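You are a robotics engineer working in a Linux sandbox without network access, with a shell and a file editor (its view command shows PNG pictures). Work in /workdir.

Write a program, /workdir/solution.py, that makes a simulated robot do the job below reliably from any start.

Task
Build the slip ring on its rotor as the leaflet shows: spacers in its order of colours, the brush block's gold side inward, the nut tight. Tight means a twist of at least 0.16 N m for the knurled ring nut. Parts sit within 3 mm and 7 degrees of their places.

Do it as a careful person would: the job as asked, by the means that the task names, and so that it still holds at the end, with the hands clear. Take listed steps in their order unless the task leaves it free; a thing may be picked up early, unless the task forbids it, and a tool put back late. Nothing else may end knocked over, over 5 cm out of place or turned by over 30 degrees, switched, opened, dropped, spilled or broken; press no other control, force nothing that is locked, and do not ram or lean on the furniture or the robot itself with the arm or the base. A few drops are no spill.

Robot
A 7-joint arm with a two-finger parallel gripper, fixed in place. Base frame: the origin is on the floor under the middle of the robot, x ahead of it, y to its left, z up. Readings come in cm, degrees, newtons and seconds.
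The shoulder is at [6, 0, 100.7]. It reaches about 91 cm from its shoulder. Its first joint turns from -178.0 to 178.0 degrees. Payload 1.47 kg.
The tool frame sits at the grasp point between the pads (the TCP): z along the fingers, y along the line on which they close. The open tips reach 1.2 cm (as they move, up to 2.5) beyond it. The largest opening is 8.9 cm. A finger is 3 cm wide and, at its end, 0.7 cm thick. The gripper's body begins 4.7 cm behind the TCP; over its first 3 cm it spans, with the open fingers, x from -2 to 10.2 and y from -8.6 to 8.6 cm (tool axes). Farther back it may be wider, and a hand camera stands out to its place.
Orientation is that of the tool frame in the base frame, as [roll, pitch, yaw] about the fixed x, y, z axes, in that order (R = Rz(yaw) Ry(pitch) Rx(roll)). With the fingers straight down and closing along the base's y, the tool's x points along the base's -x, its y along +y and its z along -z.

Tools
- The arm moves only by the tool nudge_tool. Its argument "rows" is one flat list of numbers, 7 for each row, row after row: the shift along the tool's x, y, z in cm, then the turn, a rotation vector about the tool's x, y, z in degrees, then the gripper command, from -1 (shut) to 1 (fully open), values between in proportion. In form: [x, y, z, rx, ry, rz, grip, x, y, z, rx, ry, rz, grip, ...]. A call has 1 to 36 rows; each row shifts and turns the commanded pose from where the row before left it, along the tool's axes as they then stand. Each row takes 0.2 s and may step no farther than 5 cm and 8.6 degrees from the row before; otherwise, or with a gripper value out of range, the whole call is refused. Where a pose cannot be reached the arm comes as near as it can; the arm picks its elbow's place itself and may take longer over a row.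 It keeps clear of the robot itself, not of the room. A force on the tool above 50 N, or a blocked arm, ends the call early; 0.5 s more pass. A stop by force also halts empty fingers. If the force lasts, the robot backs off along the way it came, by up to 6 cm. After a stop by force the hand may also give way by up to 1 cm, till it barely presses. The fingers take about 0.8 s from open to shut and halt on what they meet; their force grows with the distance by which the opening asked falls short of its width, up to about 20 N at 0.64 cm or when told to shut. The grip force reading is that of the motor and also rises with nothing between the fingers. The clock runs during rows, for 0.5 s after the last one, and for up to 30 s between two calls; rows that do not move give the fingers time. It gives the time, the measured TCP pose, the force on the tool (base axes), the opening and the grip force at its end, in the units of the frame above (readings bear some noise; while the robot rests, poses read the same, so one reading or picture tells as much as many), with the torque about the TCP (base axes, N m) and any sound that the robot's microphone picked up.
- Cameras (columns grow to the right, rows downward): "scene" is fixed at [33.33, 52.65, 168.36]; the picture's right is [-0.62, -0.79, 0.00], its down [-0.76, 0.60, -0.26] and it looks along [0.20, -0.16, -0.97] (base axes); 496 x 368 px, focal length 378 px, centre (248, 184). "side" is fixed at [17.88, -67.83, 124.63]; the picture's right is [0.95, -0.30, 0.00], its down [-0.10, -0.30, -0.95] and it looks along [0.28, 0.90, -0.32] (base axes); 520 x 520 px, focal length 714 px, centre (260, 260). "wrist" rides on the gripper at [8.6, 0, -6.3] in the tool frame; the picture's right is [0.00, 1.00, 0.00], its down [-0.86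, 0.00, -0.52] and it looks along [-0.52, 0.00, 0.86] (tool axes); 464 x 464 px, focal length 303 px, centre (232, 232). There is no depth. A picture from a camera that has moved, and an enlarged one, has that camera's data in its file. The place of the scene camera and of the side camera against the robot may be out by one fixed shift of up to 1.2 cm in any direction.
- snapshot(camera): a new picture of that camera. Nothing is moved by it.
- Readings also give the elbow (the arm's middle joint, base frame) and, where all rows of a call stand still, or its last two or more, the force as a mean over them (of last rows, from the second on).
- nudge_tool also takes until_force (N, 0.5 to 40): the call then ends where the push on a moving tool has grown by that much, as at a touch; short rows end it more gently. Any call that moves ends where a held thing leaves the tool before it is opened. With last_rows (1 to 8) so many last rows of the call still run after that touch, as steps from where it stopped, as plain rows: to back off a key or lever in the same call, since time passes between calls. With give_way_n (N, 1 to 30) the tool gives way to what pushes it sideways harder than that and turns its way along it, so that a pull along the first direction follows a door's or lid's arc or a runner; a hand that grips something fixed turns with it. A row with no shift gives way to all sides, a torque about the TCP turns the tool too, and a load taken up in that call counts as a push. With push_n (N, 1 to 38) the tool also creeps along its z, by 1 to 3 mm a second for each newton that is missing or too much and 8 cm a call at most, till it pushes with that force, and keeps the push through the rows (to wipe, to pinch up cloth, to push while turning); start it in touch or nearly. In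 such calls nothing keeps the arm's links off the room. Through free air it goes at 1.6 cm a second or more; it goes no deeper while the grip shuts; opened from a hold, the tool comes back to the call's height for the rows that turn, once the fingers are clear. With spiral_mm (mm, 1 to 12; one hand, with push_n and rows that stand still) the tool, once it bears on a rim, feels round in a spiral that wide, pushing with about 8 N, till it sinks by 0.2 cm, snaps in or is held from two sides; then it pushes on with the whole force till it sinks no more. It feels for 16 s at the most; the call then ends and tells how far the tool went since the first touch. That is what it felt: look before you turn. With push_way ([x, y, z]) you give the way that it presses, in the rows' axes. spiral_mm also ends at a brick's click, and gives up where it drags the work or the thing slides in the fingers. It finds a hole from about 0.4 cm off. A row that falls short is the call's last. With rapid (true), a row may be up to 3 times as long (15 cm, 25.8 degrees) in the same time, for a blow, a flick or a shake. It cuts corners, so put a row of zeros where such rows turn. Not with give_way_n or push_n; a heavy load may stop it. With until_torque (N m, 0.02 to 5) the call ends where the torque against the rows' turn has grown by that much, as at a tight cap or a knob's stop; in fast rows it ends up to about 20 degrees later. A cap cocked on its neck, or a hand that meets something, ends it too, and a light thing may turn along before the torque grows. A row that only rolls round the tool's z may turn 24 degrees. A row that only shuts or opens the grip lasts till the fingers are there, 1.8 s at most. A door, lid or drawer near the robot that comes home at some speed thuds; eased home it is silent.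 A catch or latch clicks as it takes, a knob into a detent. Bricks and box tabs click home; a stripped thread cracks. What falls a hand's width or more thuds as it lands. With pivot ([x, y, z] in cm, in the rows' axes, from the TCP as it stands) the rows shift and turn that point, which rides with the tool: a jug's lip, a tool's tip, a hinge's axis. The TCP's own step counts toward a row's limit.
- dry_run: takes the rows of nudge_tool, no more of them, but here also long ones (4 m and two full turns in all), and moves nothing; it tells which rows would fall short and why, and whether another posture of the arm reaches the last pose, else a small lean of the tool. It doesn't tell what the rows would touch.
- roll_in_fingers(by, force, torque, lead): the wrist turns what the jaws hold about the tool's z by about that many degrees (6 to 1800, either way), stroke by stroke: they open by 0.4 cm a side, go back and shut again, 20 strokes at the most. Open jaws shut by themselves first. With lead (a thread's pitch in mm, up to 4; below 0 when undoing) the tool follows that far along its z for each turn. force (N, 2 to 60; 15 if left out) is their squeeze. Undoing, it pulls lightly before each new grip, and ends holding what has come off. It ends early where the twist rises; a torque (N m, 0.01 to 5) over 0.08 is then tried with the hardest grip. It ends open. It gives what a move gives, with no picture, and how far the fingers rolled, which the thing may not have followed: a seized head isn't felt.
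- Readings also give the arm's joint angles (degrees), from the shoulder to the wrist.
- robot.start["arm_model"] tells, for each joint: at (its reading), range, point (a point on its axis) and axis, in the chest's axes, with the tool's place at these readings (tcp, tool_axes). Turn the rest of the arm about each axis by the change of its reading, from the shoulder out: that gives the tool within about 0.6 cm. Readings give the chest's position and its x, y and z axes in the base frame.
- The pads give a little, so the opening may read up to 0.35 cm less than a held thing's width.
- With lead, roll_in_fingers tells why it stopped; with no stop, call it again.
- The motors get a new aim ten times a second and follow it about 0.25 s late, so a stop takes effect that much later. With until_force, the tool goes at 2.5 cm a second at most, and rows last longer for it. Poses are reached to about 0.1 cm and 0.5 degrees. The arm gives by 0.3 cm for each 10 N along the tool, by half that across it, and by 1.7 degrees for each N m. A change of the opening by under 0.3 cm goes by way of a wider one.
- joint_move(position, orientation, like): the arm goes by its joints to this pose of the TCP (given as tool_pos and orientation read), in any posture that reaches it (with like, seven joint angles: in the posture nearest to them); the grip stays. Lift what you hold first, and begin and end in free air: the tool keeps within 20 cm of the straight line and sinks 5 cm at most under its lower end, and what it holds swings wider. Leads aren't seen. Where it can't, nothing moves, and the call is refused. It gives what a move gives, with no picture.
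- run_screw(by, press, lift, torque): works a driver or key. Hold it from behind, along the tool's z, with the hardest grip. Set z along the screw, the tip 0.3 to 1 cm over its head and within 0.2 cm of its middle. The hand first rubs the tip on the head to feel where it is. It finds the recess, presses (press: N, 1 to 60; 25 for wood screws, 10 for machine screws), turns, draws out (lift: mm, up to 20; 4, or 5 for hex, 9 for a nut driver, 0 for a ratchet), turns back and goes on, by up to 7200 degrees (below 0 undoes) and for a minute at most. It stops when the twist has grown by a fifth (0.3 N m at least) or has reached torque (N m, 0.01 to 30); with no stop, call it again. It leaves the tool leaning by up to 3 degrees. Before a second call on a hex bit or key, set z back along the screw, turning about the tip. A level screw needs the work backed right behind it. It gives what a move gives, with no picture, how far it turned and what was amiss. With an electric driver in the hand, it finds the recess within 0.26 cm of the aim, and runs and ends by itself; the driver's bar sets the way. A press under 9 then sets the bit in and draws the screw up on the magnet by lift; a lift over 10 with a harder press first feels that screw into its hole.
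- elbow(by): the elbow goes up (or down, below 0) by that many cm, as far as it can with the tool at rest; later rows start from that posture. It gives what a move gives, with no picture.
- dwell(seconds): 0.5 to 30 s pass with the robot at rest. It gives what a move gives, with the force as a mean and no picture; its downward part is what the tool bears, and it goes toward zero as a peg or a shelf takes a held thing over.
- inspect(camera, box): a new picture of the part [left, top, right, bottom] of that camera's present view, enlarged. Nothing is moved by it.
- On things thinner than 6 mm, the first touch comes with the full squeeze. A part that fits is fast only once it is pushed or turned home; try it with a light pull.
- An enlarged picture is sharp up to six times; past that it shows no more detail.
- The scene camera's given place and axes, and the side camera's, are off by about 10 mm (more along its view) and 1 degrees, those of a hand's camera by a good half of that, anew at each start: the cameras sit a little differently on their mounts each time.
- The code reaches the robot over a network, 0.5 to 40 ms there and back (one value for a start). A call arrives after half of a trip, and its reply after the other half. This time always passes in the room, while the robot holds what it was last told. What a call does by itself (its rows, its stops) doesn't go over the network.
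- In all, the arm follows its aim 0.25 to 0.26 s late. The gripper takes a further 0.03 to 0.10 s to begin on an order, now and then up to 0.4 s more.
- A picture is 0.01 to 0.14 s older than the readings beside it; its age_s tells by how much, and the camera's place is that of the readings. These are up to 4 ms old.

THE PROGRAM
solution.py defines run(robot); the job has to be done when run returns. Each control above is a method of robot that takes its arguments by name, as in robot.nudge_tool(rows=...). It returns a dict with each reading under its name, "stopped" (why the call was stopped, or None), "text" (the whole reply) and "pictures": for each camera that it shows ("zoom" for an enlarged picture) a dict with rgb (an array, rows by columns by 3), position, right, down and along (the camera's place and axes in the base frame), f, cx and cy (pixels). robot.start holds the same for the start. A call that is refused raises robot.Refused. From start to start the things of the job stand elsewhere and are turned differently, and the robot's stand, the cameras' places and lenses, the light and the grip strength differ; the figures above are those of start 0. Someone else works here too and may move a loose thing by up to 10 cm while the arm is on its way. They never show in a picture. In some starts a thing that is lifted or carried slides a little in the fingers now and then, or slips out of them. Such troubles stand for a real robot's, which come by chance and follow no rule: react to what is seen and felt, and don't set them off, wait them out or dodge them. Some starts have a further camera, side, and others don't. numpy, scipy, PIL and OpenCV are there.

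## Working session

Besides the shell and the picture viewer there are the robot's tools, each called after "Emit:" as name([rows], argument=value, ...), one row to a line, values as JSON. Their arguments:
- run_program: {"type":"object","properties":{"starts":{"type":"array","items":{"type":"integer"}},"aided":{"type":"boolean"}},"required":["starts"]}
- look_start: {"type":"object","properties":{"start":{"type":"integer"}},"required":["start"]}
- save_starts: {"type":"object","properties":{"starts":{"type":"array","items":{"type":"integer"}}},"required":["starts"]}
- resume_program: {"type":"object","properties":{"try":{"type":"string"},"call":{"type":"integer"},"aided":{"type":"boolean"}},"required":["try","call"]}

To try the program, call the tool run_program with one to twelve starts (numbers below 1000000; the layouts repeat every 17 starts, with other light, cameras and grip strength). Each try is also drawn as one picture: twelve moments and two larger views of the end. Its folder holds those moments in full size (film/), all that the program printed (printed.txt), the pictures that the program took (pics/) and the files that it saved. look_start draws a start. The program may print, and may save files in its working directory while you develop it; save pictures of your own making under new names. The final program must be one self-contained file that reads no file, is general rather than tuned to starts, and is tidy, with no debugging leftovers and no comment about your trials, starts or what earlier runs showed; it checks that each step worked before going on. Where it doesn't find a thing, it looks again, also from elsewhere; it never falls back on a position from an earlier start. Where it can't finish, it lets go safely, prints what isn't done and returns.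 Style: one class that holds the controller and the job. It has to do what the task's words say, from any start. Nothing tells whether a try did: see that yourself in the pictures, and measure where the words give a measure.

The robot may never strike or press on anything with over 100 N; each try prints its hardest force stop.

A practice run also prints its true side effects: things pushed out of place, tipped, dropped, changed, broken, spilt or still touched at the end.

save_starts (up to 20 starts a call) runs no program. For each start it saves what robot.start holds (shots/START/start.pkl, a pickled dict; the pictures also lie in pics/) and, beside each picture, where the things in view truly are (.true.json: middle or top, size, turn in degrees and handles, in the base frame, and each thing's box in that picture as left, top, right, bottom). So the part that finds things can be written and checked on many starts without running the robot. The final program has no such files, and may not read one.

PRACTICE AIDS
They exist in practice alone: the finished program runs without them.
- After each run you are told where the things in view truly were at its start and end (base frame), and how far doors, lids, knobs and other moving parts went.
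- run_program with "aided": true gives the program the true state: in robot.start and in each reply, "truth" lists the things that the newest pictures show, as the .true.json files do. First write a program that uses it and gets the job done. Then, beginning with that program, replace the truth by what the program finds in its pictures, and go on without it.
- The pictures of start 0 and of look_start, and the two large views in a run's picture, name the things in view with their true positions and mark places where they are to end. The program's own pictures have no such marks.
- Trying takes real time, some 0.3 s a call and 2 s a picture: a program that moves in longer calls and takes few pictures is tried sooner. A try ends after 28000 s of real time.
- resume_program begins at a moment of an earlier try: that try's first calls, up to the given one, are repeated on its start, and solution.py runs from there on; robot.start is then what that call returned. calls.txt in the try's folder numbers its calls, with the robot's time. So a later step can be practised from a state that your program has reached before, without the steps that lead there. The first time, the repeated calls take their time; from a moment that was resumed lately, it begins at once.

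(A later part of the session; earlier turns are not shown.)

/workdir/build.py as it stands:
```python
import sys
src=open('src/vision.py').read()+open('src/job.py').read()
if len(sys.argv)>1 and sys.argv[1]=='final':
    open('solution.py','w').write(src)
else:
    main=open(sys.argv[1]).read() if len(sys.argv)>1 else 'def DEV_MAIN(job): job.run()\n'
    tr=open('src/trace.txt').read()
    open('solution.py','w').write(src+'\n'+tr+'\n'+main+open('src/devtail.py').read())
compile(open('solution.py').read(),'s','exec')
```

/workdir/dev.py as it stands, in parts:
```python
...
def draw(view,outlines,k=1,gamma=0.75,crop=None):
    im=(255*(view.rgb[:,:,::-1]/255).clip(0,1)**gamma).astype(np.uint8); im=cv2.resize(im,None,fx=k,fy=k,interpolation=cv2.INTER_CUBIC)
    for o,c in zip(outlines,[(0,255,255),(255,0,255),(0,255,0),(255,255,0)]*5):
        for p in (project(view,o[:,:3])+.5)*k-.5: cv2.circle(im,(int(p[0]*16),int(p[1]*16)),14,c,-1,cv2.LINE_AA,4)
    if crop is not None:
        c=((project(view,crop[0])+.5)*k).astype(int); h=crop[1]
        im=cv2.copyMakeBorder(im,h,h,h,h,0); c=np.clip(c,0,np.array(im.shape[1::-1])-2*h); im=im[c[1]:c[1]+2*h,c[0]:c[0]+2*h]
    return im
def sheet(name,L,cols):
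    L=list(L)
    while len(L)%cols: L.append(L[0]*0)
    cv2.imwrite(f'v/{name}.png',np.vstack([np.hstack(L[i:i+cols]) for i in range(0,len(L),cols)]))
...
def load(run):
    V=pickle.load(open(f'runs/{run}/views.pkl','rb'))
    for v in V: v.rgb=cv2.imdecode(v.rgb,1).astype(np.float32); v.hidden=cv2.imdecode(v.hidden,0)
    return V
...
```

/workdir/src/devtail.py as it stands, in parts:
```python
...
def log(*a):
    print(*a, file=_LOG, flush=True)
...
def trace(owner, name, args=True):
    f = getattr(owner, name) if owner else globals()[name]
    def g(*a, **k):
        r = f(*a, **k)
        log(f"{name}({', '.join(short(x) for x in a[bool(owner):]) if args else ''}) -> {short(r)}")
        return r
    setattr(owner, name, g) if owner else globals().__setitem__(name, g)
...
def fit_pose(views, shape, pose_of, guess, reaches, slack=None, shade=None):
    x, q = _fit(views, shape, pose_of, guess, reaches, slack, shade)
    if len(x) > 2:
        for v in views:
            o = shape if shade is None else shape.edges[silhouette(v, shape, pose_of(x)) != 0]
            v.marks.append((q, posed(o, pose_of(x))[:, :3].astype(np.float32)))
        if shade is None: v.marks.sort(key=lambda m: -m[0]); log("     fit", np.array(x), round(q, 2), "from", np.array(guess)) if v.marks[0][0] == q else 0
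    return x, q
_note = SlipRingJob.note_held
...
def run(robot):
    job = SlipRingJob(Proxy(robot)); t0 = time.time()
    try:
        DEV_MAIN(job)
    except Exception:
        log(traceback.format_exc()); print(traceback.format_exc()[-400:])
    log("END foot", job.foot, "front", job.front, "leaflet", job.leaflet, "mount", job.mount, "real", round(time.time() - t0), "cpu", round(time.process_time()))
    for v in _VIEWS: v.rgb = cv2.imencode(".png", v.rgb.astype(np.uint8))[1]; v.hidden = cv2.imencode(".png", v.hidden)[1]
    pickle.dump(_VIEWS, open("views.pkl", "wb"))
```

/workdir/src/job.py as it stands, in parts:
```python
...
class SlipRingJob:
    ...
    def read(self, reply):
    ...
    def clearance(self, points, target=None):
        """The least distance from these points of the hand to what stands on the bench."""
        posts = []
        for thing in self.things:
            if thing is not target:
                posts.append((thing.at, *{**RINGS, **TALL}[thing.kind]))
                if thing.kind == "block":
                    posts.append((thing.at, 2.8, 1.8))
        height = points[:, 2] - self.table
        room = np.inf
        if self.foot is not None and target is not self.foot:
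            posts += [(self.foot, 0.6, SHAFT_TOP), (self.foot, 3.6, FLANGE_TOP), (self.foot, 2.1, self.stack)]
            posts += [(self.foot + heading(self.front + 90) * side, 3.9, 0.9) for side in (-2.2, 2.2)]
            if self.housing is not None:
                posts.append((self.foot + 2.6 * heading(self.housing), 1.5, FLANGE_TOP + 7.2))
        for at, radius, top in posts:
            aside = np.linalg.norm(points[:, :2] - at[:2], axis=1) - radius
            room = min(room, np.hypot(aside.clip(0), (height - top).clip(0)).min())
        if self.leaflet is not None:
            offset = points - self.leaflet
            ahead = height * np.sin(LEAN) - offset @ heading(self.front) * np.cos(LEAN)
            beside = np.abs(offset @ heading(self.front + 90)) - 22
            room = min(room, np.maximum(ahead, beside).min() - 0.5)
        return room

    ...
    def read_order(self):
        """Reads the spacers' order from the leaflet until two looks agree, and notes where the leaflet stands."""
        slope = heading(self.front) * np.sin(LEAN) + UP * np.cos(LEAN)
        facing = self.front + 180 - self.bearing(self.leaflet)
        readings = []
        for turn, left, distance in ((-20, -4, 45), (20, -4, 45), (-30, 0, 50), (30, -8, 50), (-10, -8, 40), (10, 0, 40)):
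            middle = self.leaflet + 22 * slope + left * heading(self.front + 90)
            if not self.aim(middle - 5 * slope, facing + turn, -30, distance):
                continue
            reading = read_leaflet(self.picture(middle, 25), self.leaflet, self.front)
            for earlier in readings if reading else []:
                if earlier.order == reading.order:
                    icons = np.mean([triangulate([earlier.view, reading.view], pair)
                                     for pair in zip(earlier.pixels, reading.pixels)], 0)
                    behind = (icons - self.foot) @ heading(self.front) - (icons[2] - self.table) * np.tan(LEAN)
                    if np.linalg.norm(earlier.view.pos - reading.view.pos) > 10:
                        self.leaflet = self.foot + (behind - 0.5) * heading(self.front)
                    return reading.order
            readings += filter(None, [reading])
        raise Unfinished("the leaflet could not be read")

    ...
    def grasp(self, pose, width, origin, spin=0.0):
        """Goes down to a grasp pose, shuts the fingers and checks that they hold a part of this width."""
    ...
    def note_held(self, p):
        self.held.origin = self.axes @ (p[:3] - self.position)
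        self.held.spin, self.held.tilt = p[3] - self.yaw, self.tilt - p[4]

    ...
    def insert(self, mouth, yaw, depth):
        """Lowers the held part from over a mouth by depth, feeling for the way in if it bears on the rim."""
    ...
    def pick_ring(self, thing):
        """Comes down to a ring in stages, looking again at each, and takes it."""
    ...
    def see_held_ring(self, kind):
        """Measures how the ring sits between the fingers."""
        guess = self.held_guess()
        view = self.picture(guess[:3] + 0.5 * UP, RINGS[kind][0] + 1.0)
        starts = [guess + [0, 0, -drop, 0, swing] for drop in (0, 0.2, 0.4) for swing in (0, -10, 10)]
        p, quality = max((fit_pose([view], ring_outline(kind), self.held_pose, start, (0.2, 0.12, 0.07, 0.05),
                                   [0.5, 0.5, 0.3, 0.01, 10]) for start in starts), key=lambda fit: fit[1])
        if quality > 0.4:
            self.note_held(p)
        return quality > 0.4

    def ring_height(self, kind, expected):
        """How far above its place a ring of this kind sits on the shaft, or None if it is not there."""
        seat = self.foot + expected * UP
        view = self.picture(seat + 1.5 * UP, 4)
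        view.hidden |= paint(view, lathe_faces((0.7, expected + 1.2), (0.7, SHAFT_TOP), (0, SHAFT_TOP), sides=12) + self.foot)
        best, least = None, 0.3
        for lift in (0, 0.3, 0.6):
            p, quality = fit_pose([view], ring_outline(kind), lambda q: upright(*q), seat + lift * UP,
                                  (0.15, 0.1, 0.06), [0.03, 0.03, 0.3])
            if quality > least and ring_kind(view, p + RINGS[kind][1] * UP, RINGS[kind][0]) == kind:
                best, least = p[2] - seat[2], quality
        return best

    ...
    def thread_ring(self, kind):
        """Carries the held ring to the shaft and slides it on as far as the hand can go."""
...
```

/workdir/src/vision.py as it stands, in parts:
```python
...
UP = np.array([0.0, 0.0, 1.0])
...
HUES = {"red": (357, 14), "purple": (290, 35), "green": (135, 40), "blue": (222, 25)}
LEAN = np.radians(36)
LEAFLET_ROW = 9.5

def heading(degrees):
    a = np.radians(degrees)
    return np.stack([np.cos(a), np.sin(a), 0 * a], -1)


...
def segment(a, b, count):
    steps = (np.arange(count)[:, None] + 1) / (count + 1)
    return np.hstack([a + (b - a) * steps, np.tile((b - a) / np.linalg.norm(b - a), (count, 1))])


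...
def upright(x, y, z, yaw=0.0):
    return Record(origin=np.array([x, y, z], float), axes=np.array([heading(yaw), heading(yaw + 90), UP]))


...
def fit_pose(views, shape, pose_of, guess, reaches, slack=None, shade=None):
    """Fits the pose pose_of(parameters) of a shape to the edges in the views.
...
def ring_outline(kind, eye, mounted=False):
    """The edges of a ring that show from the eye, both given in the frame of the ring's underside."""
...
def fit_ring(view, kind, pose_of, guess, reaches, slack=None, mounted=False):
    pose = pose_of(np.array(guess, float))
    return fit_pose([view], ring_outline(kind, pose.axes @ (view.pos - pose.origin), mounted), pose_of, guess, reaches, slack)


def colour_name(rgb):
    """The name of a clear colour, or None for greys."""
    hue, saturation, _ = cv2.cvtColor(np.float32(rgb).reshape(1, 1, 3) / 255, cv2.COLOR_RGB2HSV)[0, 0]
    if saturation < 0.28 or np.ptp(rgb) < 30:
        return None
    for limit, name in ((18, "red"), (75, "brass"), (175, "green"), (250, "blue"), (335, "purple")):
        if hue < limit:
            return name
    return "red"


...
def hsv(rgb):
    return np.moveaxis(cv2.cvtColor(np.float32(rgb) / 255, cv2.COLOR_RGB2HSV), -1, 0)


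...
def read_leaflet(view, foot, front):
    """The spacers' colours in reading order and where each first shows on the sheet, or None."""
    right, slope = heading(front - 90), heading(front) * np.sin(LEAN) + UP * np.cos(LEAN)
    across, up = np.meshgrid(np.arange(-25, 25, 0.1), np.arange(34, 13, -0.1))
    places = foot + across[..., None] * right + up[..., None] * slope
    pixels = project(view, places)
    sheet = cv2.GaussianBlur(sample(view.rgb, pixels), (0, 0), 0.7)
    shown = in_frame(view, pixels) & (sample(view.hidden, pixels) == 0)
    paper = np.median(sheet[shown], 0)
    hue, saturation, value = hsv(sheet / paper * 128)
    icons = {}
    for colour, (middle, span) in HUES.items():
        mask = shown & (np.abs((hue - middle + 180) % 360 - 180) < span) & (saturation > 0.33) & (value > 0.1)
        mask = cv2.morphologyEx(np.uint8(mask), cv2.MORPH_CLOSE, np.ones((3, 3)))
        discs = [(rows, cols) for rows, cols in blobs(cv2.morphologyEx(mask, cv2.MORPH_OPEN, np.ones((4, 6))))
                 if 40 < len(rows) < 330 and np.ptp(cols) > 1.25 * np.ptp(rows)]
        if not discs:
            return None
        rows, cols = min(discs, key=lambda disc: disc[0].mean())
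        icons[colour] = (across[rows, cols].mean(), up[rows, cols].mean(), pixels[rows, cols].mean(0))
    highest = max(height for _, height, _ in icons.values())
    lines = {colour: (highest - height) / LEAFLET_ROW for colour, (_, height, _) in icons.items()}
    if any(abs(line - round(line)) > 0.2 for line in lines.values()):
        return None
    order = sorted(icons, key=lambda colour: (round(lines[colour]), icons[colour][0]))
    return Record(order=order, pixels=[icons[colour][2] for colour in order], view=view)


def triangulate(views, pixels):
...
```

View /workdir/v/a.png

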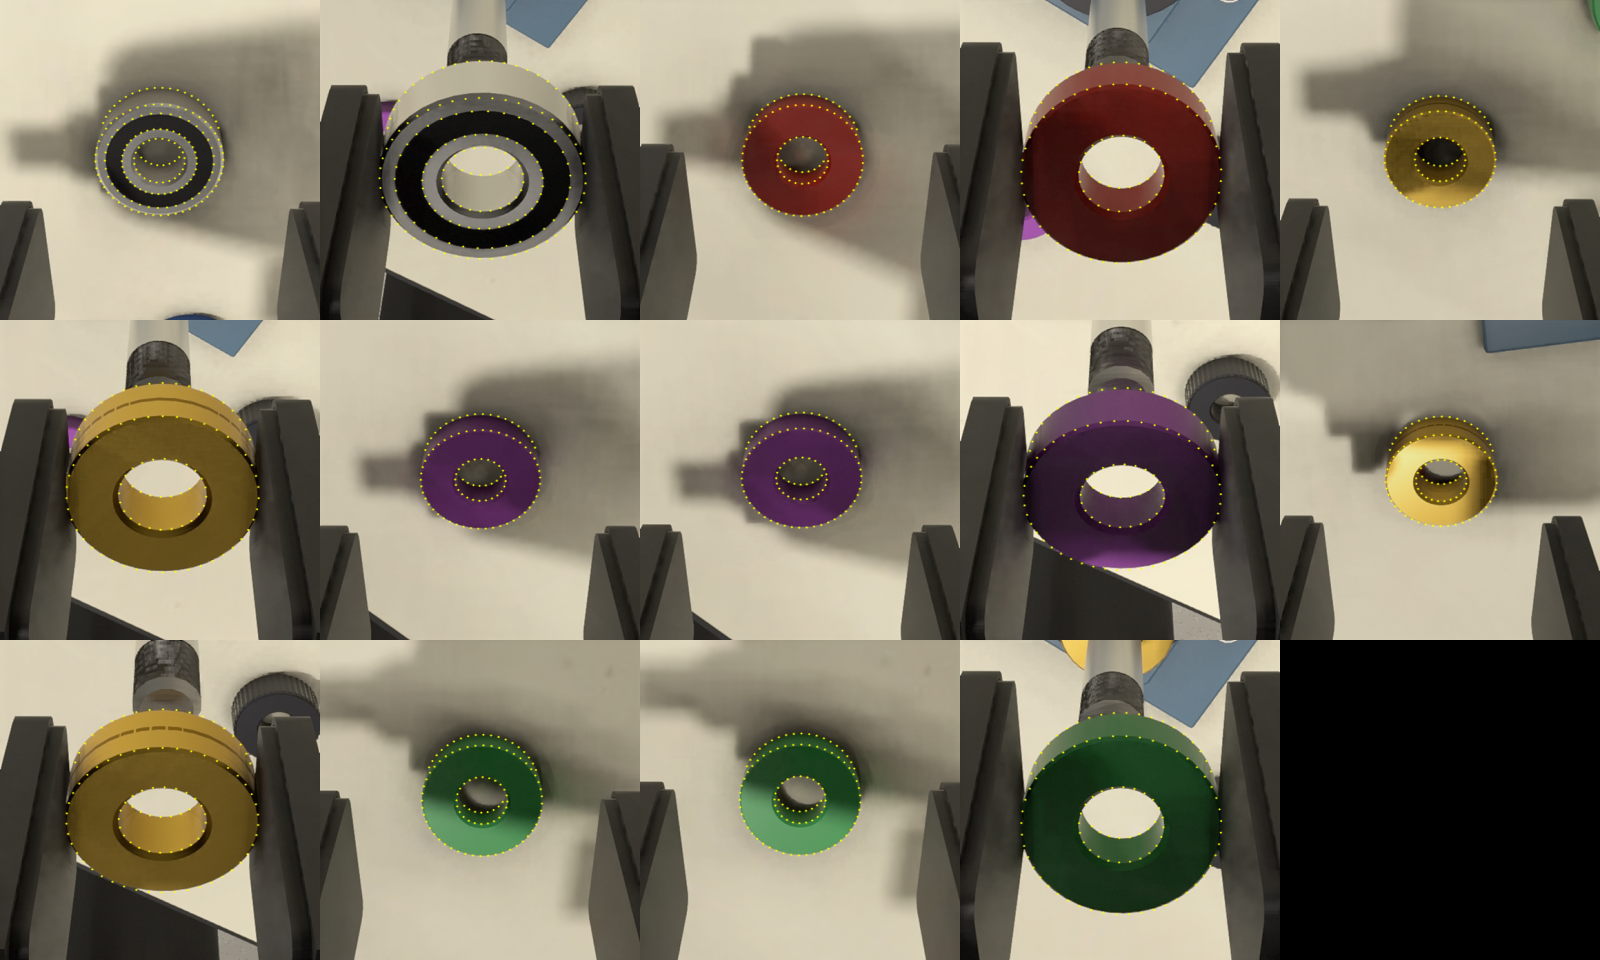

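```bash
cd /workdir && python3 - <<'E'
p='src/vision.py'; s=open(p).read()
s=s.replace("if saturation < 0.28 or np.ptp(rgb) < 30:","if np.ptp(rgb) < 0.25 * max(rgb) + 7:").replace("hue, saturation, _ = cv2.cvtColor(np.float32(rgb).reshape(1, 1, 3) / 255, cv2.COLOR_RGB2HSV)[0, 0]","hue = hsv(np.reshape(rgb, (1, 1, 3)))[0, 0, 0]")
open(p,'w').write(s)
p='src/job.py'; s=open(p).read()
s=s.replace("""max((fit_pose([view], ring_outline(kind), self.held_pose, start, (0.2, 0.12, 0.07, 0.05),
                                   [0.5, 0.5, 0.3, 0.01, 10]) for start in starts), key=lambda fit: fit[1])
        if quality > 0.4:
            self.note_held(p)
        return quality > 0.4""","""max((fit_ring(view, kind, self.held_pose, start, (0.2, 0.12, 0.07, 0.05),
                                   [0.5, 0.5, 0.3, 0.01, 10]) for start in starts), key=lambda fit: fit[1])
        if quality > 0.6:
            self.note_held(p)
        return quality > 0.6""")
s=s.replace("""fit_pose([view], ring_outline(kind), lambda q: upright(*q), seat + lift * UP,
                                  (0.15, 0.1, 0.06), [0.03, 0.03, 0.3])""","""fit_ring(view, kind, lambda q: upright(*q), seat + lift * UP,
                                  (0.15, 0.1, 0.06), [0.03, 0.03, 0.3], mounted=True)""")
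open(p,'w').write(s)
p='src/devtail.py'; s=open(p).read()
s=s.replace("""        if shade is None: v.marks.sort(key=lambda m: -m[0]); log("     fit", np.array(x), round(q, 2), "from", np.array(guess)) if v.marks[0][0] == q else 0
""","")
s=s.replace("print(traceback.format_exc()[-400:])","print(traceback.format_exc()[-120:])")
open(p,'w').write(s)
E
python3 build.py; cat > lg.sh <<'E'
#!/bin/bash
# lg.sh RUN [pattern-from]
grep -v "^  #\|^find_plate\|^sight_fl\|^lower\|^ring_grasp\|^pick_ring.*True\|^thread_ring.*True\|^add_ring\|^grasp.*True\|^insert.*True\|^read_leaf" runs/$1/log.txt | sed 's/ score=[0-9.]*//; s/<kind=//' | cut -c1-${2:-170}
E
chmod +x lg.sh
```

```text
(no output)
```

Emit:
run_program(starts=[0])

```text
start 0: the program ran to its end; ended at 288 s after 167 calls; force stops 0; side effects: none; picture: runs/009_start0/film.png
truly, at the start (base frame, cm): ball bearing middle [48.5, 54.0, 74.5], turned -68.0 degrees; red spacer middle [56.3, 52.7, 74.4], turned -137.0 degrees; brass contact ring middle [58.9, 45.4, 74.4], turned 113.0 degrees; purple spacer middle [46.4, 30.5, 74.4], turned -125.0 degrees; brass contact ring middle [69.1, 54.3, 74.4], turned 53.0 degrees; green spacer middle [65.0, 43.3, 74.4], turned 36.0 degrees; brass contact ring middle [49.8, 39.6, 74.4], turned 134.0 degrees; blue spacer middle [44.6, 47.6, 74.4], turned 29.0 degrees; ball bearing middle [59.0, 61.8, 74.5], turned 29.0 degrees; clear housing middle [63.5, 22.8, 77.9], turned 6.0 degrees; orange brush block middle [57.1, 19.9, 77.7], turned -124.0 degrees; end cover middle [49.3, 11.5, 74.4], turned -76.0 degrees; knurled ring nut middle [50.8, 24.8, 74.6], turned 75.0 degrees
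truly, at the end (base frame, cm): ball bearing middle [56.5, 33.0, 76.9], turned -92.0 degrees; red spacer middle [56.5, 33.0, 77.8], turned -146.0 degrees; brass contact ring middle [56.5, 33.0, 78.6], turned 112.0 degrees; purple spacer middle [56.5, 33.1, 79.5], turned -129.0 degrees; brass contact ring middle [69.1, 54.3, 74.4], turned 53.0 degrees; green spacer middle [56.5, 33.0, 81.2], turned 44.0 degrees; brass contact ring middle [56.5, 33.0, 80.3], turned 174.0 degrees; blue spacer middle [44.6, 47.6, 74.4], turned 29.0 degrees; ball bearing middle [59.0, 61.8, 74.5], turned 29.0 degrees; clear housing middle [63.5, 22.8, 77.9], turned 6.0 degrees; orange brush block middle [57.1, 19.9, 77.7], turned -124.0 degrees; end cover middle [49.3, 11.5, 74.4], turned -76.0 degrees; knurled ring nut middle [50.8, 24.8, 74.6], turned 75.0 degrees; brush stand middle [57.1, 19.9, 74.9], turned -124.0 degrees; blue lead middle [54.0, -4.9, 74.2]; slip ring rotor middle [56.5, 33.0, 80.4], turned -90.0 degrees

    raise Unfinished(f"the {kind} ring could not be put on")
<run_path>.Unfinished: the brass ring could not be put on
```

```bash
cd /workdir && ./lg.sh 009_start0 | tail -32; grep -n "ring_grasp" runs/009_start0/log.txt | tail -3; tail -40 runs/009_start0/log.txt | grep "^  #" | cut -c1-200 | head -20
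```

```text
refind_ring(green at=[64.97 43.32 74.01]>, <>, 12) -> 0.02
refind_ring(green at=[64.98 43.3  74.01]>, <>, 2) -> 0.02
HELD [-1.18  0.04  2.66] moved [-0.05  0.04  0.01] tilt 16.5 (+1.4) spin -0.0
ring_height(green, 6.80) -> 0.08
pick_ring(brass at=[69.15 54.32 74.01]>) -> False
STOCK nut [50.82 24.76] 2.0; blue [44.64 47.61] 1.9; brass [69.16 54.29] 1.7; bearing [58.81 61.89] 1.5; block [57.18 19.83] 1.3; housing [63.46 23.43] 1.3; block [ 54.26
pick_ring(brass at=[69.16 54.29 74.01]>) -> False
STOCK blue [44.61 47.63] 2.8; block [57.16 19.78] 2.7; nut [50.8  24.82] 1.9; brass [69.08 54.31] 1.7; cover [49.3  11.41] 1.6; bearing [58.99 61.66] 1.5; housing [63.49 
pick_ring(brass at=[69.08 54.31 74.01]>) -> False
STOCK brass [69.11 54.31] 2.2; blue [44.63 47.64] 1.9; bearing [58.94 61.85] 1.8; block [57.01 19.86] 1.5; nut [50.79 24.82] 1.5; cover [49.38 11.4 ] 1.4; block [ 55.82 -
pick_ring(brass at=[69.11 54.31 74.01]>) -> False
refind_ring(brass at=[ 77.1  -10.13  74.01]>, <>, 12) -> inf
pick_ring(brass at=[ 77.1  -10.13  74.01]>) -> False
STOCK blue [44.66 47.62] 1.9; block [57.24 19.79] 1.7; nut [50.78 24.9 ] 1.4; housing [63.7  23.33] 1.3; cover [49.35 11.42] 0.9; bearing [58.99 61.82] 0.9; brass [69.14 
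pick_ring(brass at=[69.14 54.28 74.01]>) -> False
Traceback (most recent call last):
  File "solution.py", line 1228, in run
    DEV_MAIN(job)
    ~~~~~~~~^^^^^
  File "solution.py", line 1161, in DEV_MAIN
    def DEV_MAIN(job): job.run()
                       ~~~~~~~^^
  File "solution.py", line 1148, in run
    self.add_ring(kind)
    ~~~~~~~~~~~~~^^^^^^
  File "solution.py", line 1194, in g
    r = f(*a, **k)
  File "solution.py", line 1032, in add_ring
    raise Unfinished(f"the {kind} ring could not be put on")
<run_path>.Unfinished: the brass ring could not be put on

END foot [56.51 32.97 74.01] front 0.05927921060167787 leaflet [70.6  32.99 74.01] mount [ 0.06  0.2  -0.57 -0.25  0.22  0.07] real 263 cpu 75
269:ring_grasp(<kind=brass at=[69.11 54.31 74.01] score=2.15>) -> None
271:ring_grasp(<kind=brass at=[ 77.1  -10.13  74.01] score=0.61>) -> ([ 77.41 -10.17  76.81], -8.11, 10)
283:ring_grasp(<kind=brass at=[69.14 54.28 74.01] score=0.86>) -> None
  #154 nudge n8  t257.8 [58.12, 19.86, 102.33] [-179.8, -28.0, 21.1] F[0.5, 0.3, 0.0] gap8.82 j[2, -3, 19, 122, 2, 33, -2]
  #155 snapshot view47
  #156 nudge n8  t260.0 [58.76, 43.49, 102.44] [179.7, -28.0, 39.3] F[-0.8, 0.0, 0.3] gap8.82 j[18, 23, 26, 90, -15, 41, 10]
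  #157 snapshot view48
  #158 nudge n7  t262.1 [55.38, 61.11, 101.35] [-179.6, -37.9, 51.0] F[-0.2, 0.2, -0.9] gap8.82 j[35, 41, 24, 69, -24, 35, 12]
  #159 snapshot view49
  #160 nudge n26  t276.6 [77.48, -10.14, 90.65] [-179.9, -10.3, -8.2] F[0.2, 0.6, -0.2] gap4.15 j[-12, 48, 6, 59, -5, 62, 2]
  #161 snapshot view50
  #162 nudge n24  t283.5 [45.09, 50.84, 100.53] [-180.0, -27.9, 52.6] F[-0.5, 0.0, 0.4] gap8.83 j[21, 16, 35, 104, -16, 35, 10]
  #163 snapshot view51
  #164 nudge n7  t286.2 [44.22, 31.39, 99.97] [-179.8, -28.1, 39.3] F[0.2, -0.7, -0.5] gap8.83 j[12, -15, 27, 136, 14, 30, -10]
  #165 snapshot view52
  #166 nudge n7  t288.2 [43.89, 12.19, 100.55] [-179.8, -28.2, 17.4] F[1.0, -0.1, 0.3] gap8.83 j[3, -36, 15, 152, 16, 35, -11]
  #167 snapshot view53
```

```bash
cd /workdir && cat > t_leaf.py <<'E'
from dev import *
import json
V=load('009_start0'); a,b=V[13],V[14]
foot=np.array([73,33.,74.]); 
ra,rb=read_leaflet(a,foot,0),read_leaflet(b,foot,0)
print(a.pos,b.pos)
for pa,pb in zip(ra.pixels,rb.pixels): print(triangulate([a,b],[pa,pb]))
for s in (0,4,7):
  for t in json.load(open(f'shots/{s}/pics/000_scene.true.json')):
    if t['name']=='leaflet': print(t)
L=[]
for v in (a,b,V[0],V[7]):
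    o=[segment(np.array([x,10,74.]),np.array([x,56,74.]),60) for x in (73,74.2)]
    L.append(draw(v,o))
sheet('a',L,4)
E
python3 t_leaf.py
```

```text
[ 46.962  46.128 109.823] [ 43.223  25.869 109.813]
[87.321 23.838 97.058]
[87.306 13.714 97.069]
[82.88  44.049 89.428]
[82.867 33.95  89.453]Traceback (most recent call last):
  File "/workdir/t_leaf.py", line 10, in <module>
    if t['name']=='leaflet': print(t)
       ~^^^^^^^^
TypeError: string indices must be integers, not 'str'
```

View /workdir/v/a.png

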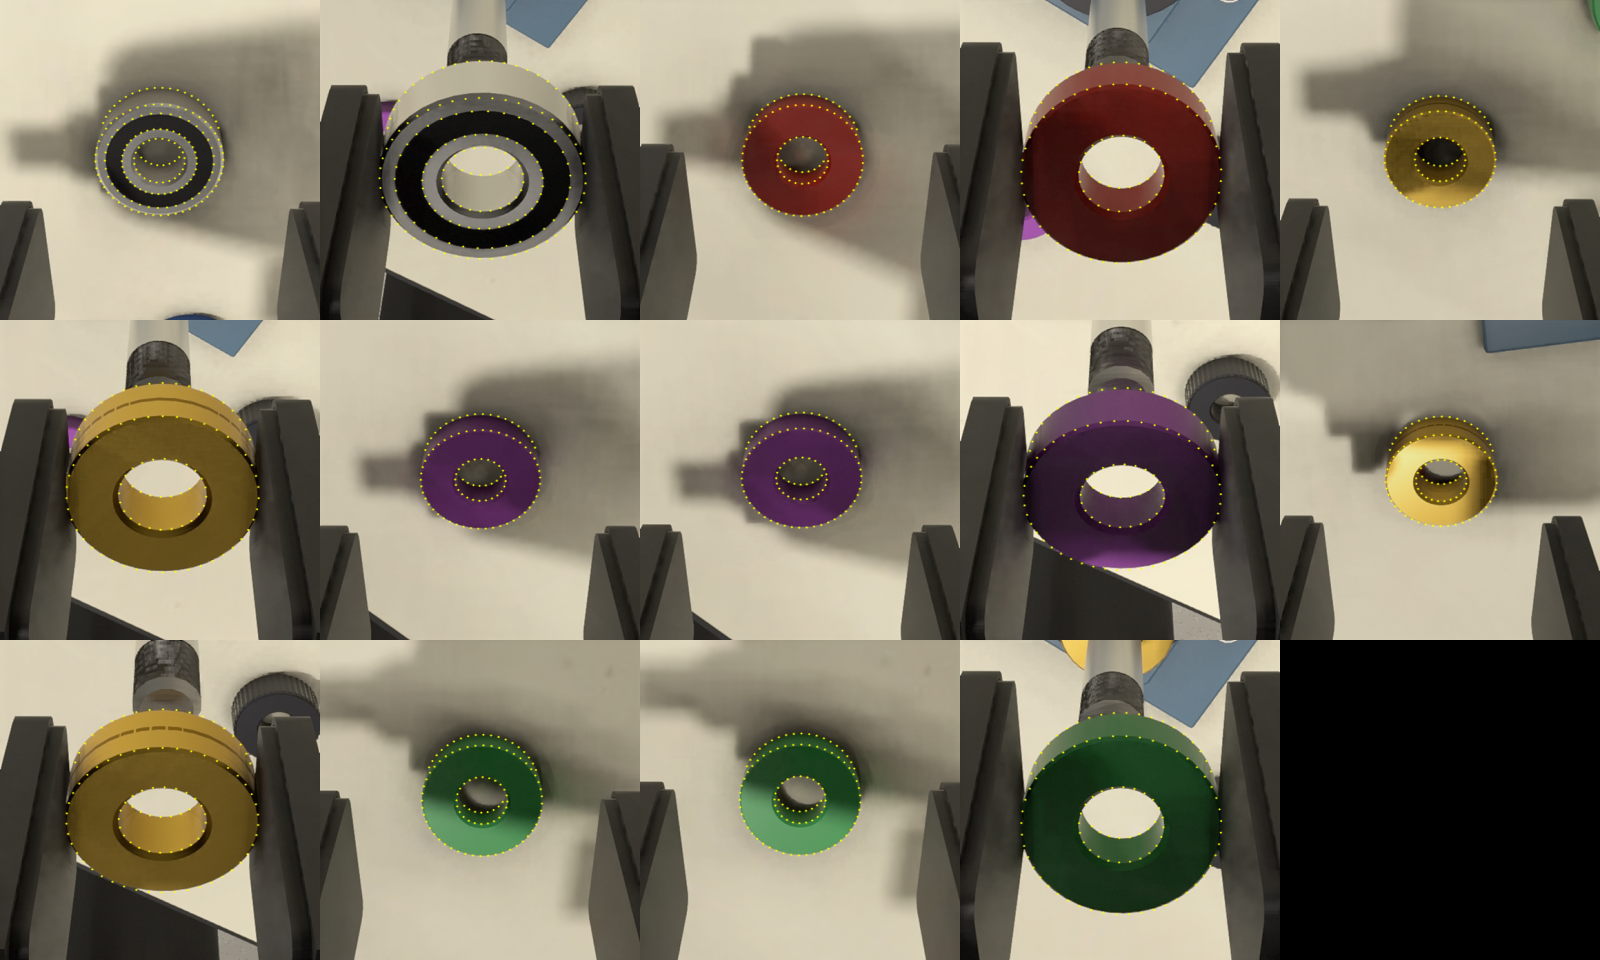

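```bash
cd /workdir && python3 - <<'E'
p='src/vision.py'; s=open(p).read()
s=s.replace("LEAN = np.radians(36)","LEAN = np.radians(30)").replace("LEAFLET_ROW = 9.5","LEAFLET_ROW = 8.8").replace("np.arange(34, 13, -0.1)","np.arange(32, 13, -0.1)")
open(p,'w').write(s)
p='src/job.py'; s=open(p).read()
s=s.replace("self.leaflet = self.foot + (behind - 0.5) * heading(self.front)","self.leaflet = self.foot + behind * heading(self.front)")
s=s.replace("beside = np.abs(offset @ heading(self.front + 90)) - 22","beside = np.abs(offset @ heading(self.front + 90)) - 24")
open(p,'w').write(s)
p='src/trace.txt'; s=open(p).read()
s=s.replace("read_leaflet","read_leaflet triangulate")
open(p,'w').write(s)
E
python3 build.py
```

```text
(no output)
```

Emit:
run_program(starts=[0,4])

```text
start 0: the program ran to its end; ended at 263 s after 163 calls; force stops 0; side effects: none; picture: runs/010_start0/film.png
truly, at the start (base frame, cm): ball bearing middle [48.5, 54.0, 74.5], turned -68.0 degrees; red spacer middle [56.3, 52.7, 74.4], turned -137.0 degrees; brass contact ring middle [58.9, 45.4, 74.4], turned 113.0 degrees; purple spacer middle [46.4, 30.5, 74.4], turned -125.0 degrees; brass contact ring middle [69.1, 54.3, 74.4], turned 53.0 degrees; green spacer middle [65.0, 43.3, 74.4], turned 36.0 degrees; brass contact ring middle [49.8, 39.6, 74.4], turned 134.0 degrees; blue spacer middle [44.6, 47.6, 74.4], turned 29.0 degrees; ball bearing middle [59.0, 61.8, 74.5], turned 29.0 degrees; clear housing middle [63.5, 22.8, 77.9], turned 6.0 degrees; orange brush block middle [57.1, 19.9, 77.7], turned -124.0 degrees; end cover middle [49.3, 11.5, 74.4], turned -76.0 degrees; knurled ring nut middle [50.8, 24.8, 74.6], turned 75.0 degrees
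truly, at the end (base frame, cm): ball bearing middle [56.5, 33.0, 76.9], turned -93.0 degrees; red spacer middle [56.5, 33.0, 77.8], turned -153.0 degrees; brass contact ring middle [56.5, 33.0, 78.6], turned 117.0 degrees; purple spacer middle [56.5, 33.0, 79.5], turned -129.0 degrees; brass contact ring middle [56.5, 33.0, 82.0], turned 56.0 degrees; green spacer middle [56.5, 33.0, 81.2], turned 33.0 degrees; brass contact ring middle [56.5, 33.0, 80.3], turned 133.0 degrees; blue spacer middle [44.6, 47.6, 74.4], turned 29.0 degrees; ball bearing middle [59.0, 61.8, 74.5], turned 29.0 degrees; clear housing middle [63.5, 22.8, 77.9], turned 6.0 degrees; orange brush block middle [57.1, 19.9, 77.7], turned -124.0 degrees; end cover middle [49.3, 11.5, 74.4], turned -76.0 degrees; knurled ring nut middle [50.8, 24.8, 74.6], turned 75.0 degrees; slip ring rotor middle [56.5, 33.0, 80.4], turned -90.0 degrees; brush stand middle [57.1, 19.9, 74.9], turned -124.0 degrees; leaflet middle [83.9, 33.0, 87.3], turned -90.0 degrees
nfinished(f"the {kind} ring does not sit in its place")
<run_path>.Unfinished: the brass ring does not sit in its place

start 4: the program ran to its end; ended at 784 s after 380 calls; force stops 0; side effects: none; picture: runs/010_start4/film.png
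truly, at the start (base frame, cm): ball bearing middle [14.5, 55.2, 74.5], turned -157.0 degrees; red spacer middle [33.1, 42.2, 74.4], turned -121.0 degrees; brass contact ring middle [37.5, 38.1, 74.4], turned 111.0 degrees; purple spacer middle [34.2, 70.8, 74.4], turned 17.0 degrees; brass contact ring middle [31.7, 65.1, 74.4], turned -67.0 degrees; green spacer middle [40.3, 62.7, 74.4], turned -16.0 degrees; brass contact ring middle [48.2, 52.8, 74.4], turned -60.0 degrees; blue spacer middle [44.1, 57.8, 74.4], turned -145.0 degrees; ball bearing middle [32.0, 34.9, 74.5], turned -160.0 degrees; clear housing middle [65.3, 35.3, 77.9], turned 8.0 degrees; orange brush block middle [54.2, 34.9, 77.7], turned -21.0 degrees; end cover middle [23.7, 48.9, 74.4], turned 60.0 degrees; knurled ring nut middle [43.8, 28.9, 74.6], turned -147.0 degrees; slip ring rotor middle [41.4, 45.6, 80.4], turned -45.0 degrees; brush stand middle [54.2, 34.9, 74.9], turned -21.0 degrees
truly, at the end (base frame, cm): ball bearing middle [41.4, 45.7, 83.7], turned 175.0 degrees; red spacer middle [41.3, 45.6, 77.8], turned -135.0 degrees; brass contact ring middle [41.3, 45.6, 78.6], turned -50.0 degrees; purple spacer middle [41.3, 45.6, 79.5], turned 19.0 degrees; brass contact ring middle [41.4, 45.6, 80.3], turned -82.0 degrees; green spacer middle [41.3, 45.6, 81.1], turned -59.0 degrees; brass contact ring middle [41.3, 45.6, 82.0], turned 158.0 degrees; blue spacer middle [41.3, 45.6, 82.8], turned 170.0 degrees; ball bearing middle [41.4, 45.7, 76.9], turned -175.0 degrees; clear housing middle [41.0, 45.2, 80.3], turned -44.0 degrees; orange brush block middle [39.6, 43.8, 80.5], turned -44.0 degrees; end cover middle [41.3, 45.6, 84.7], turned 42.0 degrees; knurled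 ring nut middle [41.3, 45.6, 85.8], turned -127.0 degrees; slip ring rotor middle [41.3, 45.6, 80.4], turned -45.0 degrees; brush stand middle [54.2, 34.9, 74.9], turned -21.0 degrees; leaflet middle [60.7, 63.5, 87.3], turned -45.0 degrees
```

View /workdir/runs/010_start4/film.png

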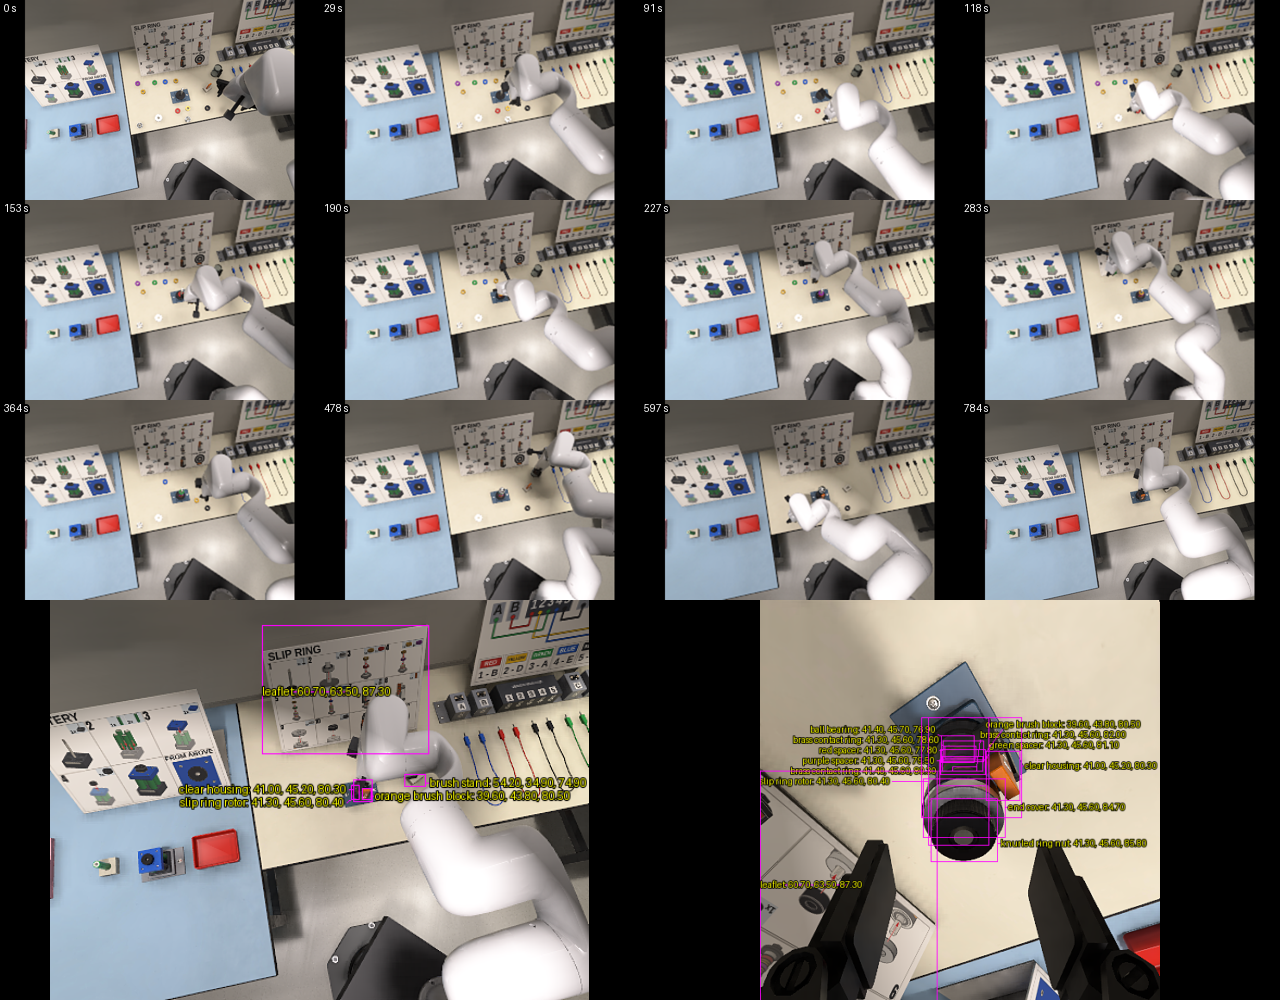

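```bash
cd /workdir && grep "triang\|HELD\|ring_height" runs/010_start4/log.txt | cut -c1-100 | head -24; n=$(grep -n "^add_ring(bearing)" runs/010_start4/log.txt | tail -1 | cut -d: -f1); tail -n +$n runs/010_start4/log.txt | grep -v "^  #.*nudge n[0-9]*  t.*\]$" | sed 's/ score=[0-9.]*//' | cut -c1-420; tail -22 runs/010_start0/log.txt | head -8 | cut -c1-200
```

```text
triangulate() -> [69.46 59.34 97.04]
triangulate() -> [76.57 52.19 97.02]
triangulate() -> [52.23 70.64 89.42]
triangulate() -> [59.32 63.48 89.44]
HELD [0.07 0.02 2.67] moved [0.01 0.02 0.11] tilt -0.1 (-0.3) spin -0.0
ring_height(bearing, 2.40) -> -0.18
HELD [-0.28  0.01  2.7 ] moved [-0.22  0.01  0.21] tilt 2.0 (+1.6) spin -0.0
ring_height(red, 3.40) -> 0.10
HELD [-0.06  0.02  2.72] moved [-0.13  0.02  0.13] tilt 1.3 (+1.5) spin -0.0
ring_height(brass, 4.20) -> -0.11
HELD [-1.32  0.03  2.7 ] moved [-0.02  0.03 -0.04] tilt 26.3 (+1.3) spin -0.0
ring_height(purple, 5.10) -> -0.02
HELD [-0.13  0.02  2.73] moved [-0.19  0.02  0.14] tilt 1.4 (+1.6) spin -0.0
ring_height(brass, 5.90) -> -0.11
HELD [-0.81  0.    2.73] moved [-0.1   0.    0.12] tilt 11.5 (+1.8) spin -0.0
ring_height(green, 6.80) -> -0.05
HELD [-0.09  0.04  2.69] moved [-0.12  0.04  0.14] tilt 1.6 (+1.6) spin -0.0
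ring_height(brass, 7.60) -> -0.03
HELD [-0.18 -0.    2.83] moved [-0.08 -0.    0.12] tilt 6.8 (+1.7) spin -0.0
ring_height(blue, 8.50) -> -0.05
HELD [-0.2   0.02  2.66] moved [-0.12  0.02  0.07] tilt -0.2 (-0.5) spin -0.0
ring_height(bearing, 9.30) -> -0.16
HELD [-0.46 -0.01  7.04] moved [ 0.03 -0.01 -0.12] tilt 6.7 (+0.8) spin -0.3
HELD [ 0.66 -0.01  7.08] moved [-0.19 -0.01  0.2 ] tilt 0.3 (+0.1) spin -0.2
add_ring(bearing) -> None
  #284 inspect view77
  #286 inspect view78
search_pose() -> ([ 65.22  35.93  73.97 278.49], 0.63)
tall_grasp(<kind=housing at=[65.12 35.93 74.02]>, [ 65.22  35.93  73.97 278.49], 4.20, 7.90, 3.20, 0, ((-25, 12.50), (-20, 10.00), (-15, 7.50), (-10, 5.00), (-5, 2.50), (0, 0.00), (5, 2.50), (10, 5.00))) -> ([65.23 35.68 81.03], 453.49, 6)
  #288 inspect view79
  #289 nudge n16 {'until_force': 5} t478.2 [65.12, 35.69, 82.47] [-179.8, -6.1, 93.3] F[1.1, 0.1, -0.8] gap5.55 j[28, 52, 3, 65, 4, 61, -66]
  #292 nudge n5 {'until_force': 5} t481.2 [65.22, 35.68, 81.14] [180.0, -5.9, 93.5] F[-1.5, 0.8, -0.4] gap5.55 j[28, 53, 3, 65, 3, 60, -66]
lower([65.23 35.68 81.03], 453.49, 6) -> 0.11
grasp(([65.23 35.68 81.03], 453.49, 6), 4.20, [65.22 35.93 73.97], 278.49) -> True
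take_tall(<kind=housing at=[65.12 35.93 74.02]>, <>, darkness, [ 65.22  35.93  73.97 278.49], ([65.23 35.68 81.03], 453.49, 6), 4.20) -> True
  #296 inspect view80
search_pose() -> ([ 41.54  45.71  88.09 224.56  -0.62], 0.71)
HELD [-0.46 -0.01  7.04] moved [ 0.03 -0.01 -0.12] tilt 6.7 (+0.8) spin -0.3
see_held(<>, darkness, (0.50, 0.50, 0.30, 5, 5)) -> True
  #297 nudge n7 {'until_force': 5} t488.8 [41.24, 45.54, 91.94] [-179.7, -6.6, 40.4] F[0.4, 0.3, -1.7] gap4.16 j[54, 18, -2, 104, -1, 52, 12]
  #299 nudge n13 {'until_force': 4} t492.6 [41.16, 45.39, 89.97] [179.8, -6.5, 40.4] F[-0.4, -0.1, -0.1] gap4.16 j[54, 19, -2, 105, -1, 49, 13]
lower([41.13 45.37 89.87], 40.32, 6.72) -> 0.10
insert([41.4  45.62 84.32], 40.32, 1.50) -> True
  #300 nudge n27 {'until_force': 6} t498.6 [41.15, 45.4, 83.59] [-179.7, -7.0, 40.4] F[0.0, 0.9, 1.3] gap4.16 j[56, 24, -4, 110, 0, 39, 12]
lower([41.13 45.37 83.37], 40.32, 6.72) -> 0.22
add_housing() -> None
  #304 inspect view81
  #306 inspect view82
search_pose() -> ([ 41.39  45.58  76.39 225.75], 0.42)
  #308 inspect view83
search_pose() -> ([ 41.39  45.6   76.35 226.1 ], 0.44)
  #310 inspect view84
search_pose() -> ([ 41.39  45.59  76.36 226.04], 0.45)
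  #312 inspect view85
  #314 inspect view86
search_pose() -> ([54.16 34.86 74.36 69.87], 0.82)
block_face() -> 0
block_face() -> 1.00
tall_grasp(<kind=block at=[54.25 34.87 74.02]>, [ 54.16  34.86  74.36 249.87], 2.00, 6.60, 2.20, 0.95, ((180, 0), (0, 20))) -> ([53.83 33.97 81.26], 429.87, 0)
  #316 inspect view87
  #317 nudge n16 {'until_force': 5} t547.1 [53.84, 33.86, 82.75] [-180.0, 0.3, 69.8] F[-0.5, -1.2, 0.6] gap3.4 j[34, 31, 2, 98, -2, 51, -33]
  #319 nudge n6 {'until_force': 5} t549.6 [53.85, 34.04, 81.25] [-179.9, -0.2, 69.8] F[0.8, -0.6, -0.7] gap3.4 j[33, 32, 2, 99, -2, 49, -34]
lower([53.83 33.97 81.26], 429.87, 0) -> -0.01
grasp(([53.83 33.97 81.26], 429.87, 0), 2.00, [54.16 34.86 74.36], 249.87) -> True
take_tall(<kind=block at=[54.25 34.87 74.02]>, <>, orangeness, [ 54.16  34.86  74.36 249.87], ([53.83 33.97 81.26], 429.87, 0), 2.00) -> True
  #324 inspect view88
search_pose() -> ([ 39.6   43.55  87.84 225.91  -0.09], 0.97)
HELD [ 0.66 -0.01  7.08] moved [-0.19 -0.01  0.2 ] tilt 0.3 (+0.1) spin -0.2
see_held(<>, orangeness, (0.50, 0.50, 0.30, 1, 5)) -> True
  #325 nudge n11 {'until_force': 5} t558.3 [38.82, 43.12, 89.7] [-180.0, -0.2, 46.1] F[0.4, 0.1, -0.4] gap2.0 j[46, 18, 7, 107, -3, 56, 8]
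  #327 nudge n10 {'until_force': 4} t561.6 [39.06, 43.19, 87.84] [179.9, -0.5, 46.2] F[-0.9, -0.1, 0.5] gap2.0 j[46, 19, 7, 108, -3, 53, 8]
lower([39.07 43.17 87.84], 46.13, 0.29) -> 0.00
insert([39.55 43.69 81.96], 46.13, 1.20) -> True
  #328 nudge n13 {'until_force': 8} t564.7 [39.03, 43.18, 84.93] [180.0, -0.1, 46.1] F[-1.8, -1.6, 0.4] gap2.0 j[49, 22, 4, 109, -2, 49, 8]
lower([39.07 43.17 84.84], 46.13, 0.29) -> 0.09
  #332 inspect view89
  #334 inspect view90
search_pose() -> ([ 41.43  45.68  76.36 224.38], 0.36)
  #336 inspect view91
search_pose() -> ([ 41.43  45.69  76.34 224.26], 0.38)
  #338 inspect view92
search_pose() -> ([ 41.43  45.68  76.35 225.83], 0.38)
add_block() -> None
ring_grasp(<kind=cover at=[23.8  48.92 74.02]>) -> ([23.8  48.92 76.5 ], 70.02, 0)
  #340 snapshot view93
refind_ring(<kind=cover at=[23.76 48.92 74.02]>, <>, 12) -> 0.04
  #342 inspect view94
refind_ring(<kind=cover at=[23.76 48.97 74.02]>, <>, 2) -> 0.05
  #343 nudge n5 {'until_force': 5} t596.9 [23.86, 48.79, 78.08] [-180.0, 0.1, 69.9] F[-0.7, 0.0, 0.2] gap5.5 j[58, 26, 12, 117, -9, 38, 6]
  #345 nudge n5 {'until_force': 5} t599.1 [23.82, 48.95, 76.46] [-179.6, -0.2, 69.9] F[-0.5, -0.4, -0.9] gap5.5 j[58, 28, 12, 117, -9, 36, 6]
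lower([23.8  48.97 76.5 ], 70.02, 0) -> -0.04
grasp(([23.8  48.97 76.5 ], 70.02, 0), 4.10, [23.76 48.97 74.02]) -> True
pick_ring(<kind=cover at=[23.76 48.97 74.02]>) -> True
  #349 inspect view95
HELD [-0.12 -0.02  2.59] moved [-0.14 -0.02  0.14] tilt 0.9 (+1.0) spin -0.0
  #354 nudge n10 {'until_force': 4} t610.0 [41.42, 45.61, 87.69] [-179.9, -1.0, 52.2] F[0.0, 0.3, -0.6] gap4.1 j[45, 25, 8, 99, -4, 55, 2]
lower([41.47 45.67 87.71], 52.20, 0.91) -> -0.02
insert([41.4  45.62 86.32], 52.20, 1.20) -> True
  #355 nudge n3 {'until_force': 5} t611.2 [41.46, 45.65, 86.91] [-179.9, -1.0, 52.2] F[-0.6, 0.2, 0.7] gap4.1 j[45, 26, 8, 100, -4, 54, 3]
lower([41.44 45.64 86.81], 52.20, 0.91) -> 0.10
thread_ring(cover) -> True
  #358 inspect view96
ring_height(cover, 10.30) -> -0.06
add_ring(cover) -> None
ring_grasp(<kind=nut at=[43.77 28.97 74.02]>) -> ([43.77 28.97 76.84], 37.50, 0)
  #360 snapshot view97
refind_ring(<kind=nut at=[43.76 28.89 74.02]>, <>, 12) -> 0.08
  #362 inspect view98
refind_ring(<kind=nut at=[43.73 28.93 74.02]>, <>, 2) -> 0.05
  #363 nudge n6 {'until_force': 5} t619.7 [43.69, 29.05, 78.36] [-179.9, -0.1, 37.2] F[0.5, 0.0, -0.7] gap4.35 j[38, 18, 0, 127, 0, 34, 0]
  #365 nudge n5 {'until_force': 5} t622.0 [43.67, 29.0, 76.9] [-179.9, 0.2, 37.3] F[0.5, 1.3, -0.6] gap4.35 j[38, 20, 0, 127, 0, 33, 0]
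lower([43.74 29.01 76.84], 37.50, 0) -> 0.06
grasp(([43.74 29.01 76.84], 37.50, 0), 3.00, [43.73 28.93 74.02]) -> True
pick_ring(<kind=nut at=[43.73 28.93 74.02]>) -> True
  #369 inspect view99
HELD [-0.12  0.01  2.99] moved [-0.1   0.01  0.1 ] tilt -0.1 (+0.1) spin -0.0
  #374 nudge n14 {'until_force': 4} t633.3 [41.42, 45.75, 88.67] [179.9, 0.2, 52.4] F[1.2, -0.1, 0.6] gap2.94 j[45, 25, 8, 97, -4, 58, 3] stopped in row 14: the force on the tool changed by as much as was asked; the commanded pose now lies on the row's line, as far along as the tool got
lower([41.47 45.73 88.31], 52.20, -0.15) -> 0.36
  #375 roll_ n0 {'by': 1080, 'force': 15, 'torque': 0.24, 'lead': 1.5} t696.8 [41.36, 45.67, 88.45] [-179.8, -0.3, -128.2] F[-0.02, 0.1, 0.09] gap4.46 j[74, 27, -25, 97, 13, 59, 172] fingers rolled: 1080.0 strokes: 7
  #376 roll_ n0 {'by': 1080, 'force': 15, 'torque': 0.24, 'lead': 1.5} t757.2 [41.26, 45.77, 88.23] [179.5, -0.6, -138.9] F[-0.11, -0.21, -0.02] gap4.46 j[87, 32, -43, 96, 25, 62, 175] fingers rolled: 910.0 strokes: 6
  #377 roll_ n0 {'by': 1080, 'force': 15, 'torque': 0.24, 'lead': 1.5} t782.2 [41.35, 45.72, 88.23] [179.6, 0.3, -78.0] F[0.1, 0.02, -0.1] gap4.46 j[72, 27, -23, 97, 13, 58, 122] fingers rolled: 135.0 strokes: 3 stopped: the twist at the wrist rose to the torque asked for
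thread_ring(nut) -> True
  #380 inspect view100
ring_height(nut, 11.10) -> 0.08
add_ring(nut) -> None
END foot [41.4  45.62 74.02] front 44.99218331147106 leaflet [52.95 57.17 74.02] mount [-0.18  0.15  1.17  0.86 -0.24  0.54] real 776 cpu 95
  #161 nudge n1  t261.9 [55.94, 32.63, 84.48] [-179.5, -39.4, 33.0] F[0.18, 0.13, -0.21] gap3.92 j[37, 23, -10, 130, -30, -13, 28]
  #162 nudge n3  t263.2 [55.8, 32.74, 90.8] [179.8, -39.6, 33.4] F[-0.2, 0.4, -0.9] gap3.92 j[22, 13, 8, 130, -29, -3, 24]
thread_ring(brass) -> True
  #163 inspect view45
ring_height(brass, 7.60) -> -0.36
Traceback (most recent call last):
  File "solution.py", line 1228, in run
    DEV_MAIN(job)
```

```bash
cd /workdir && python3 dev.py 010_start4 80 81 83 88 89 91 92 100; nproc
```

```text
2
```

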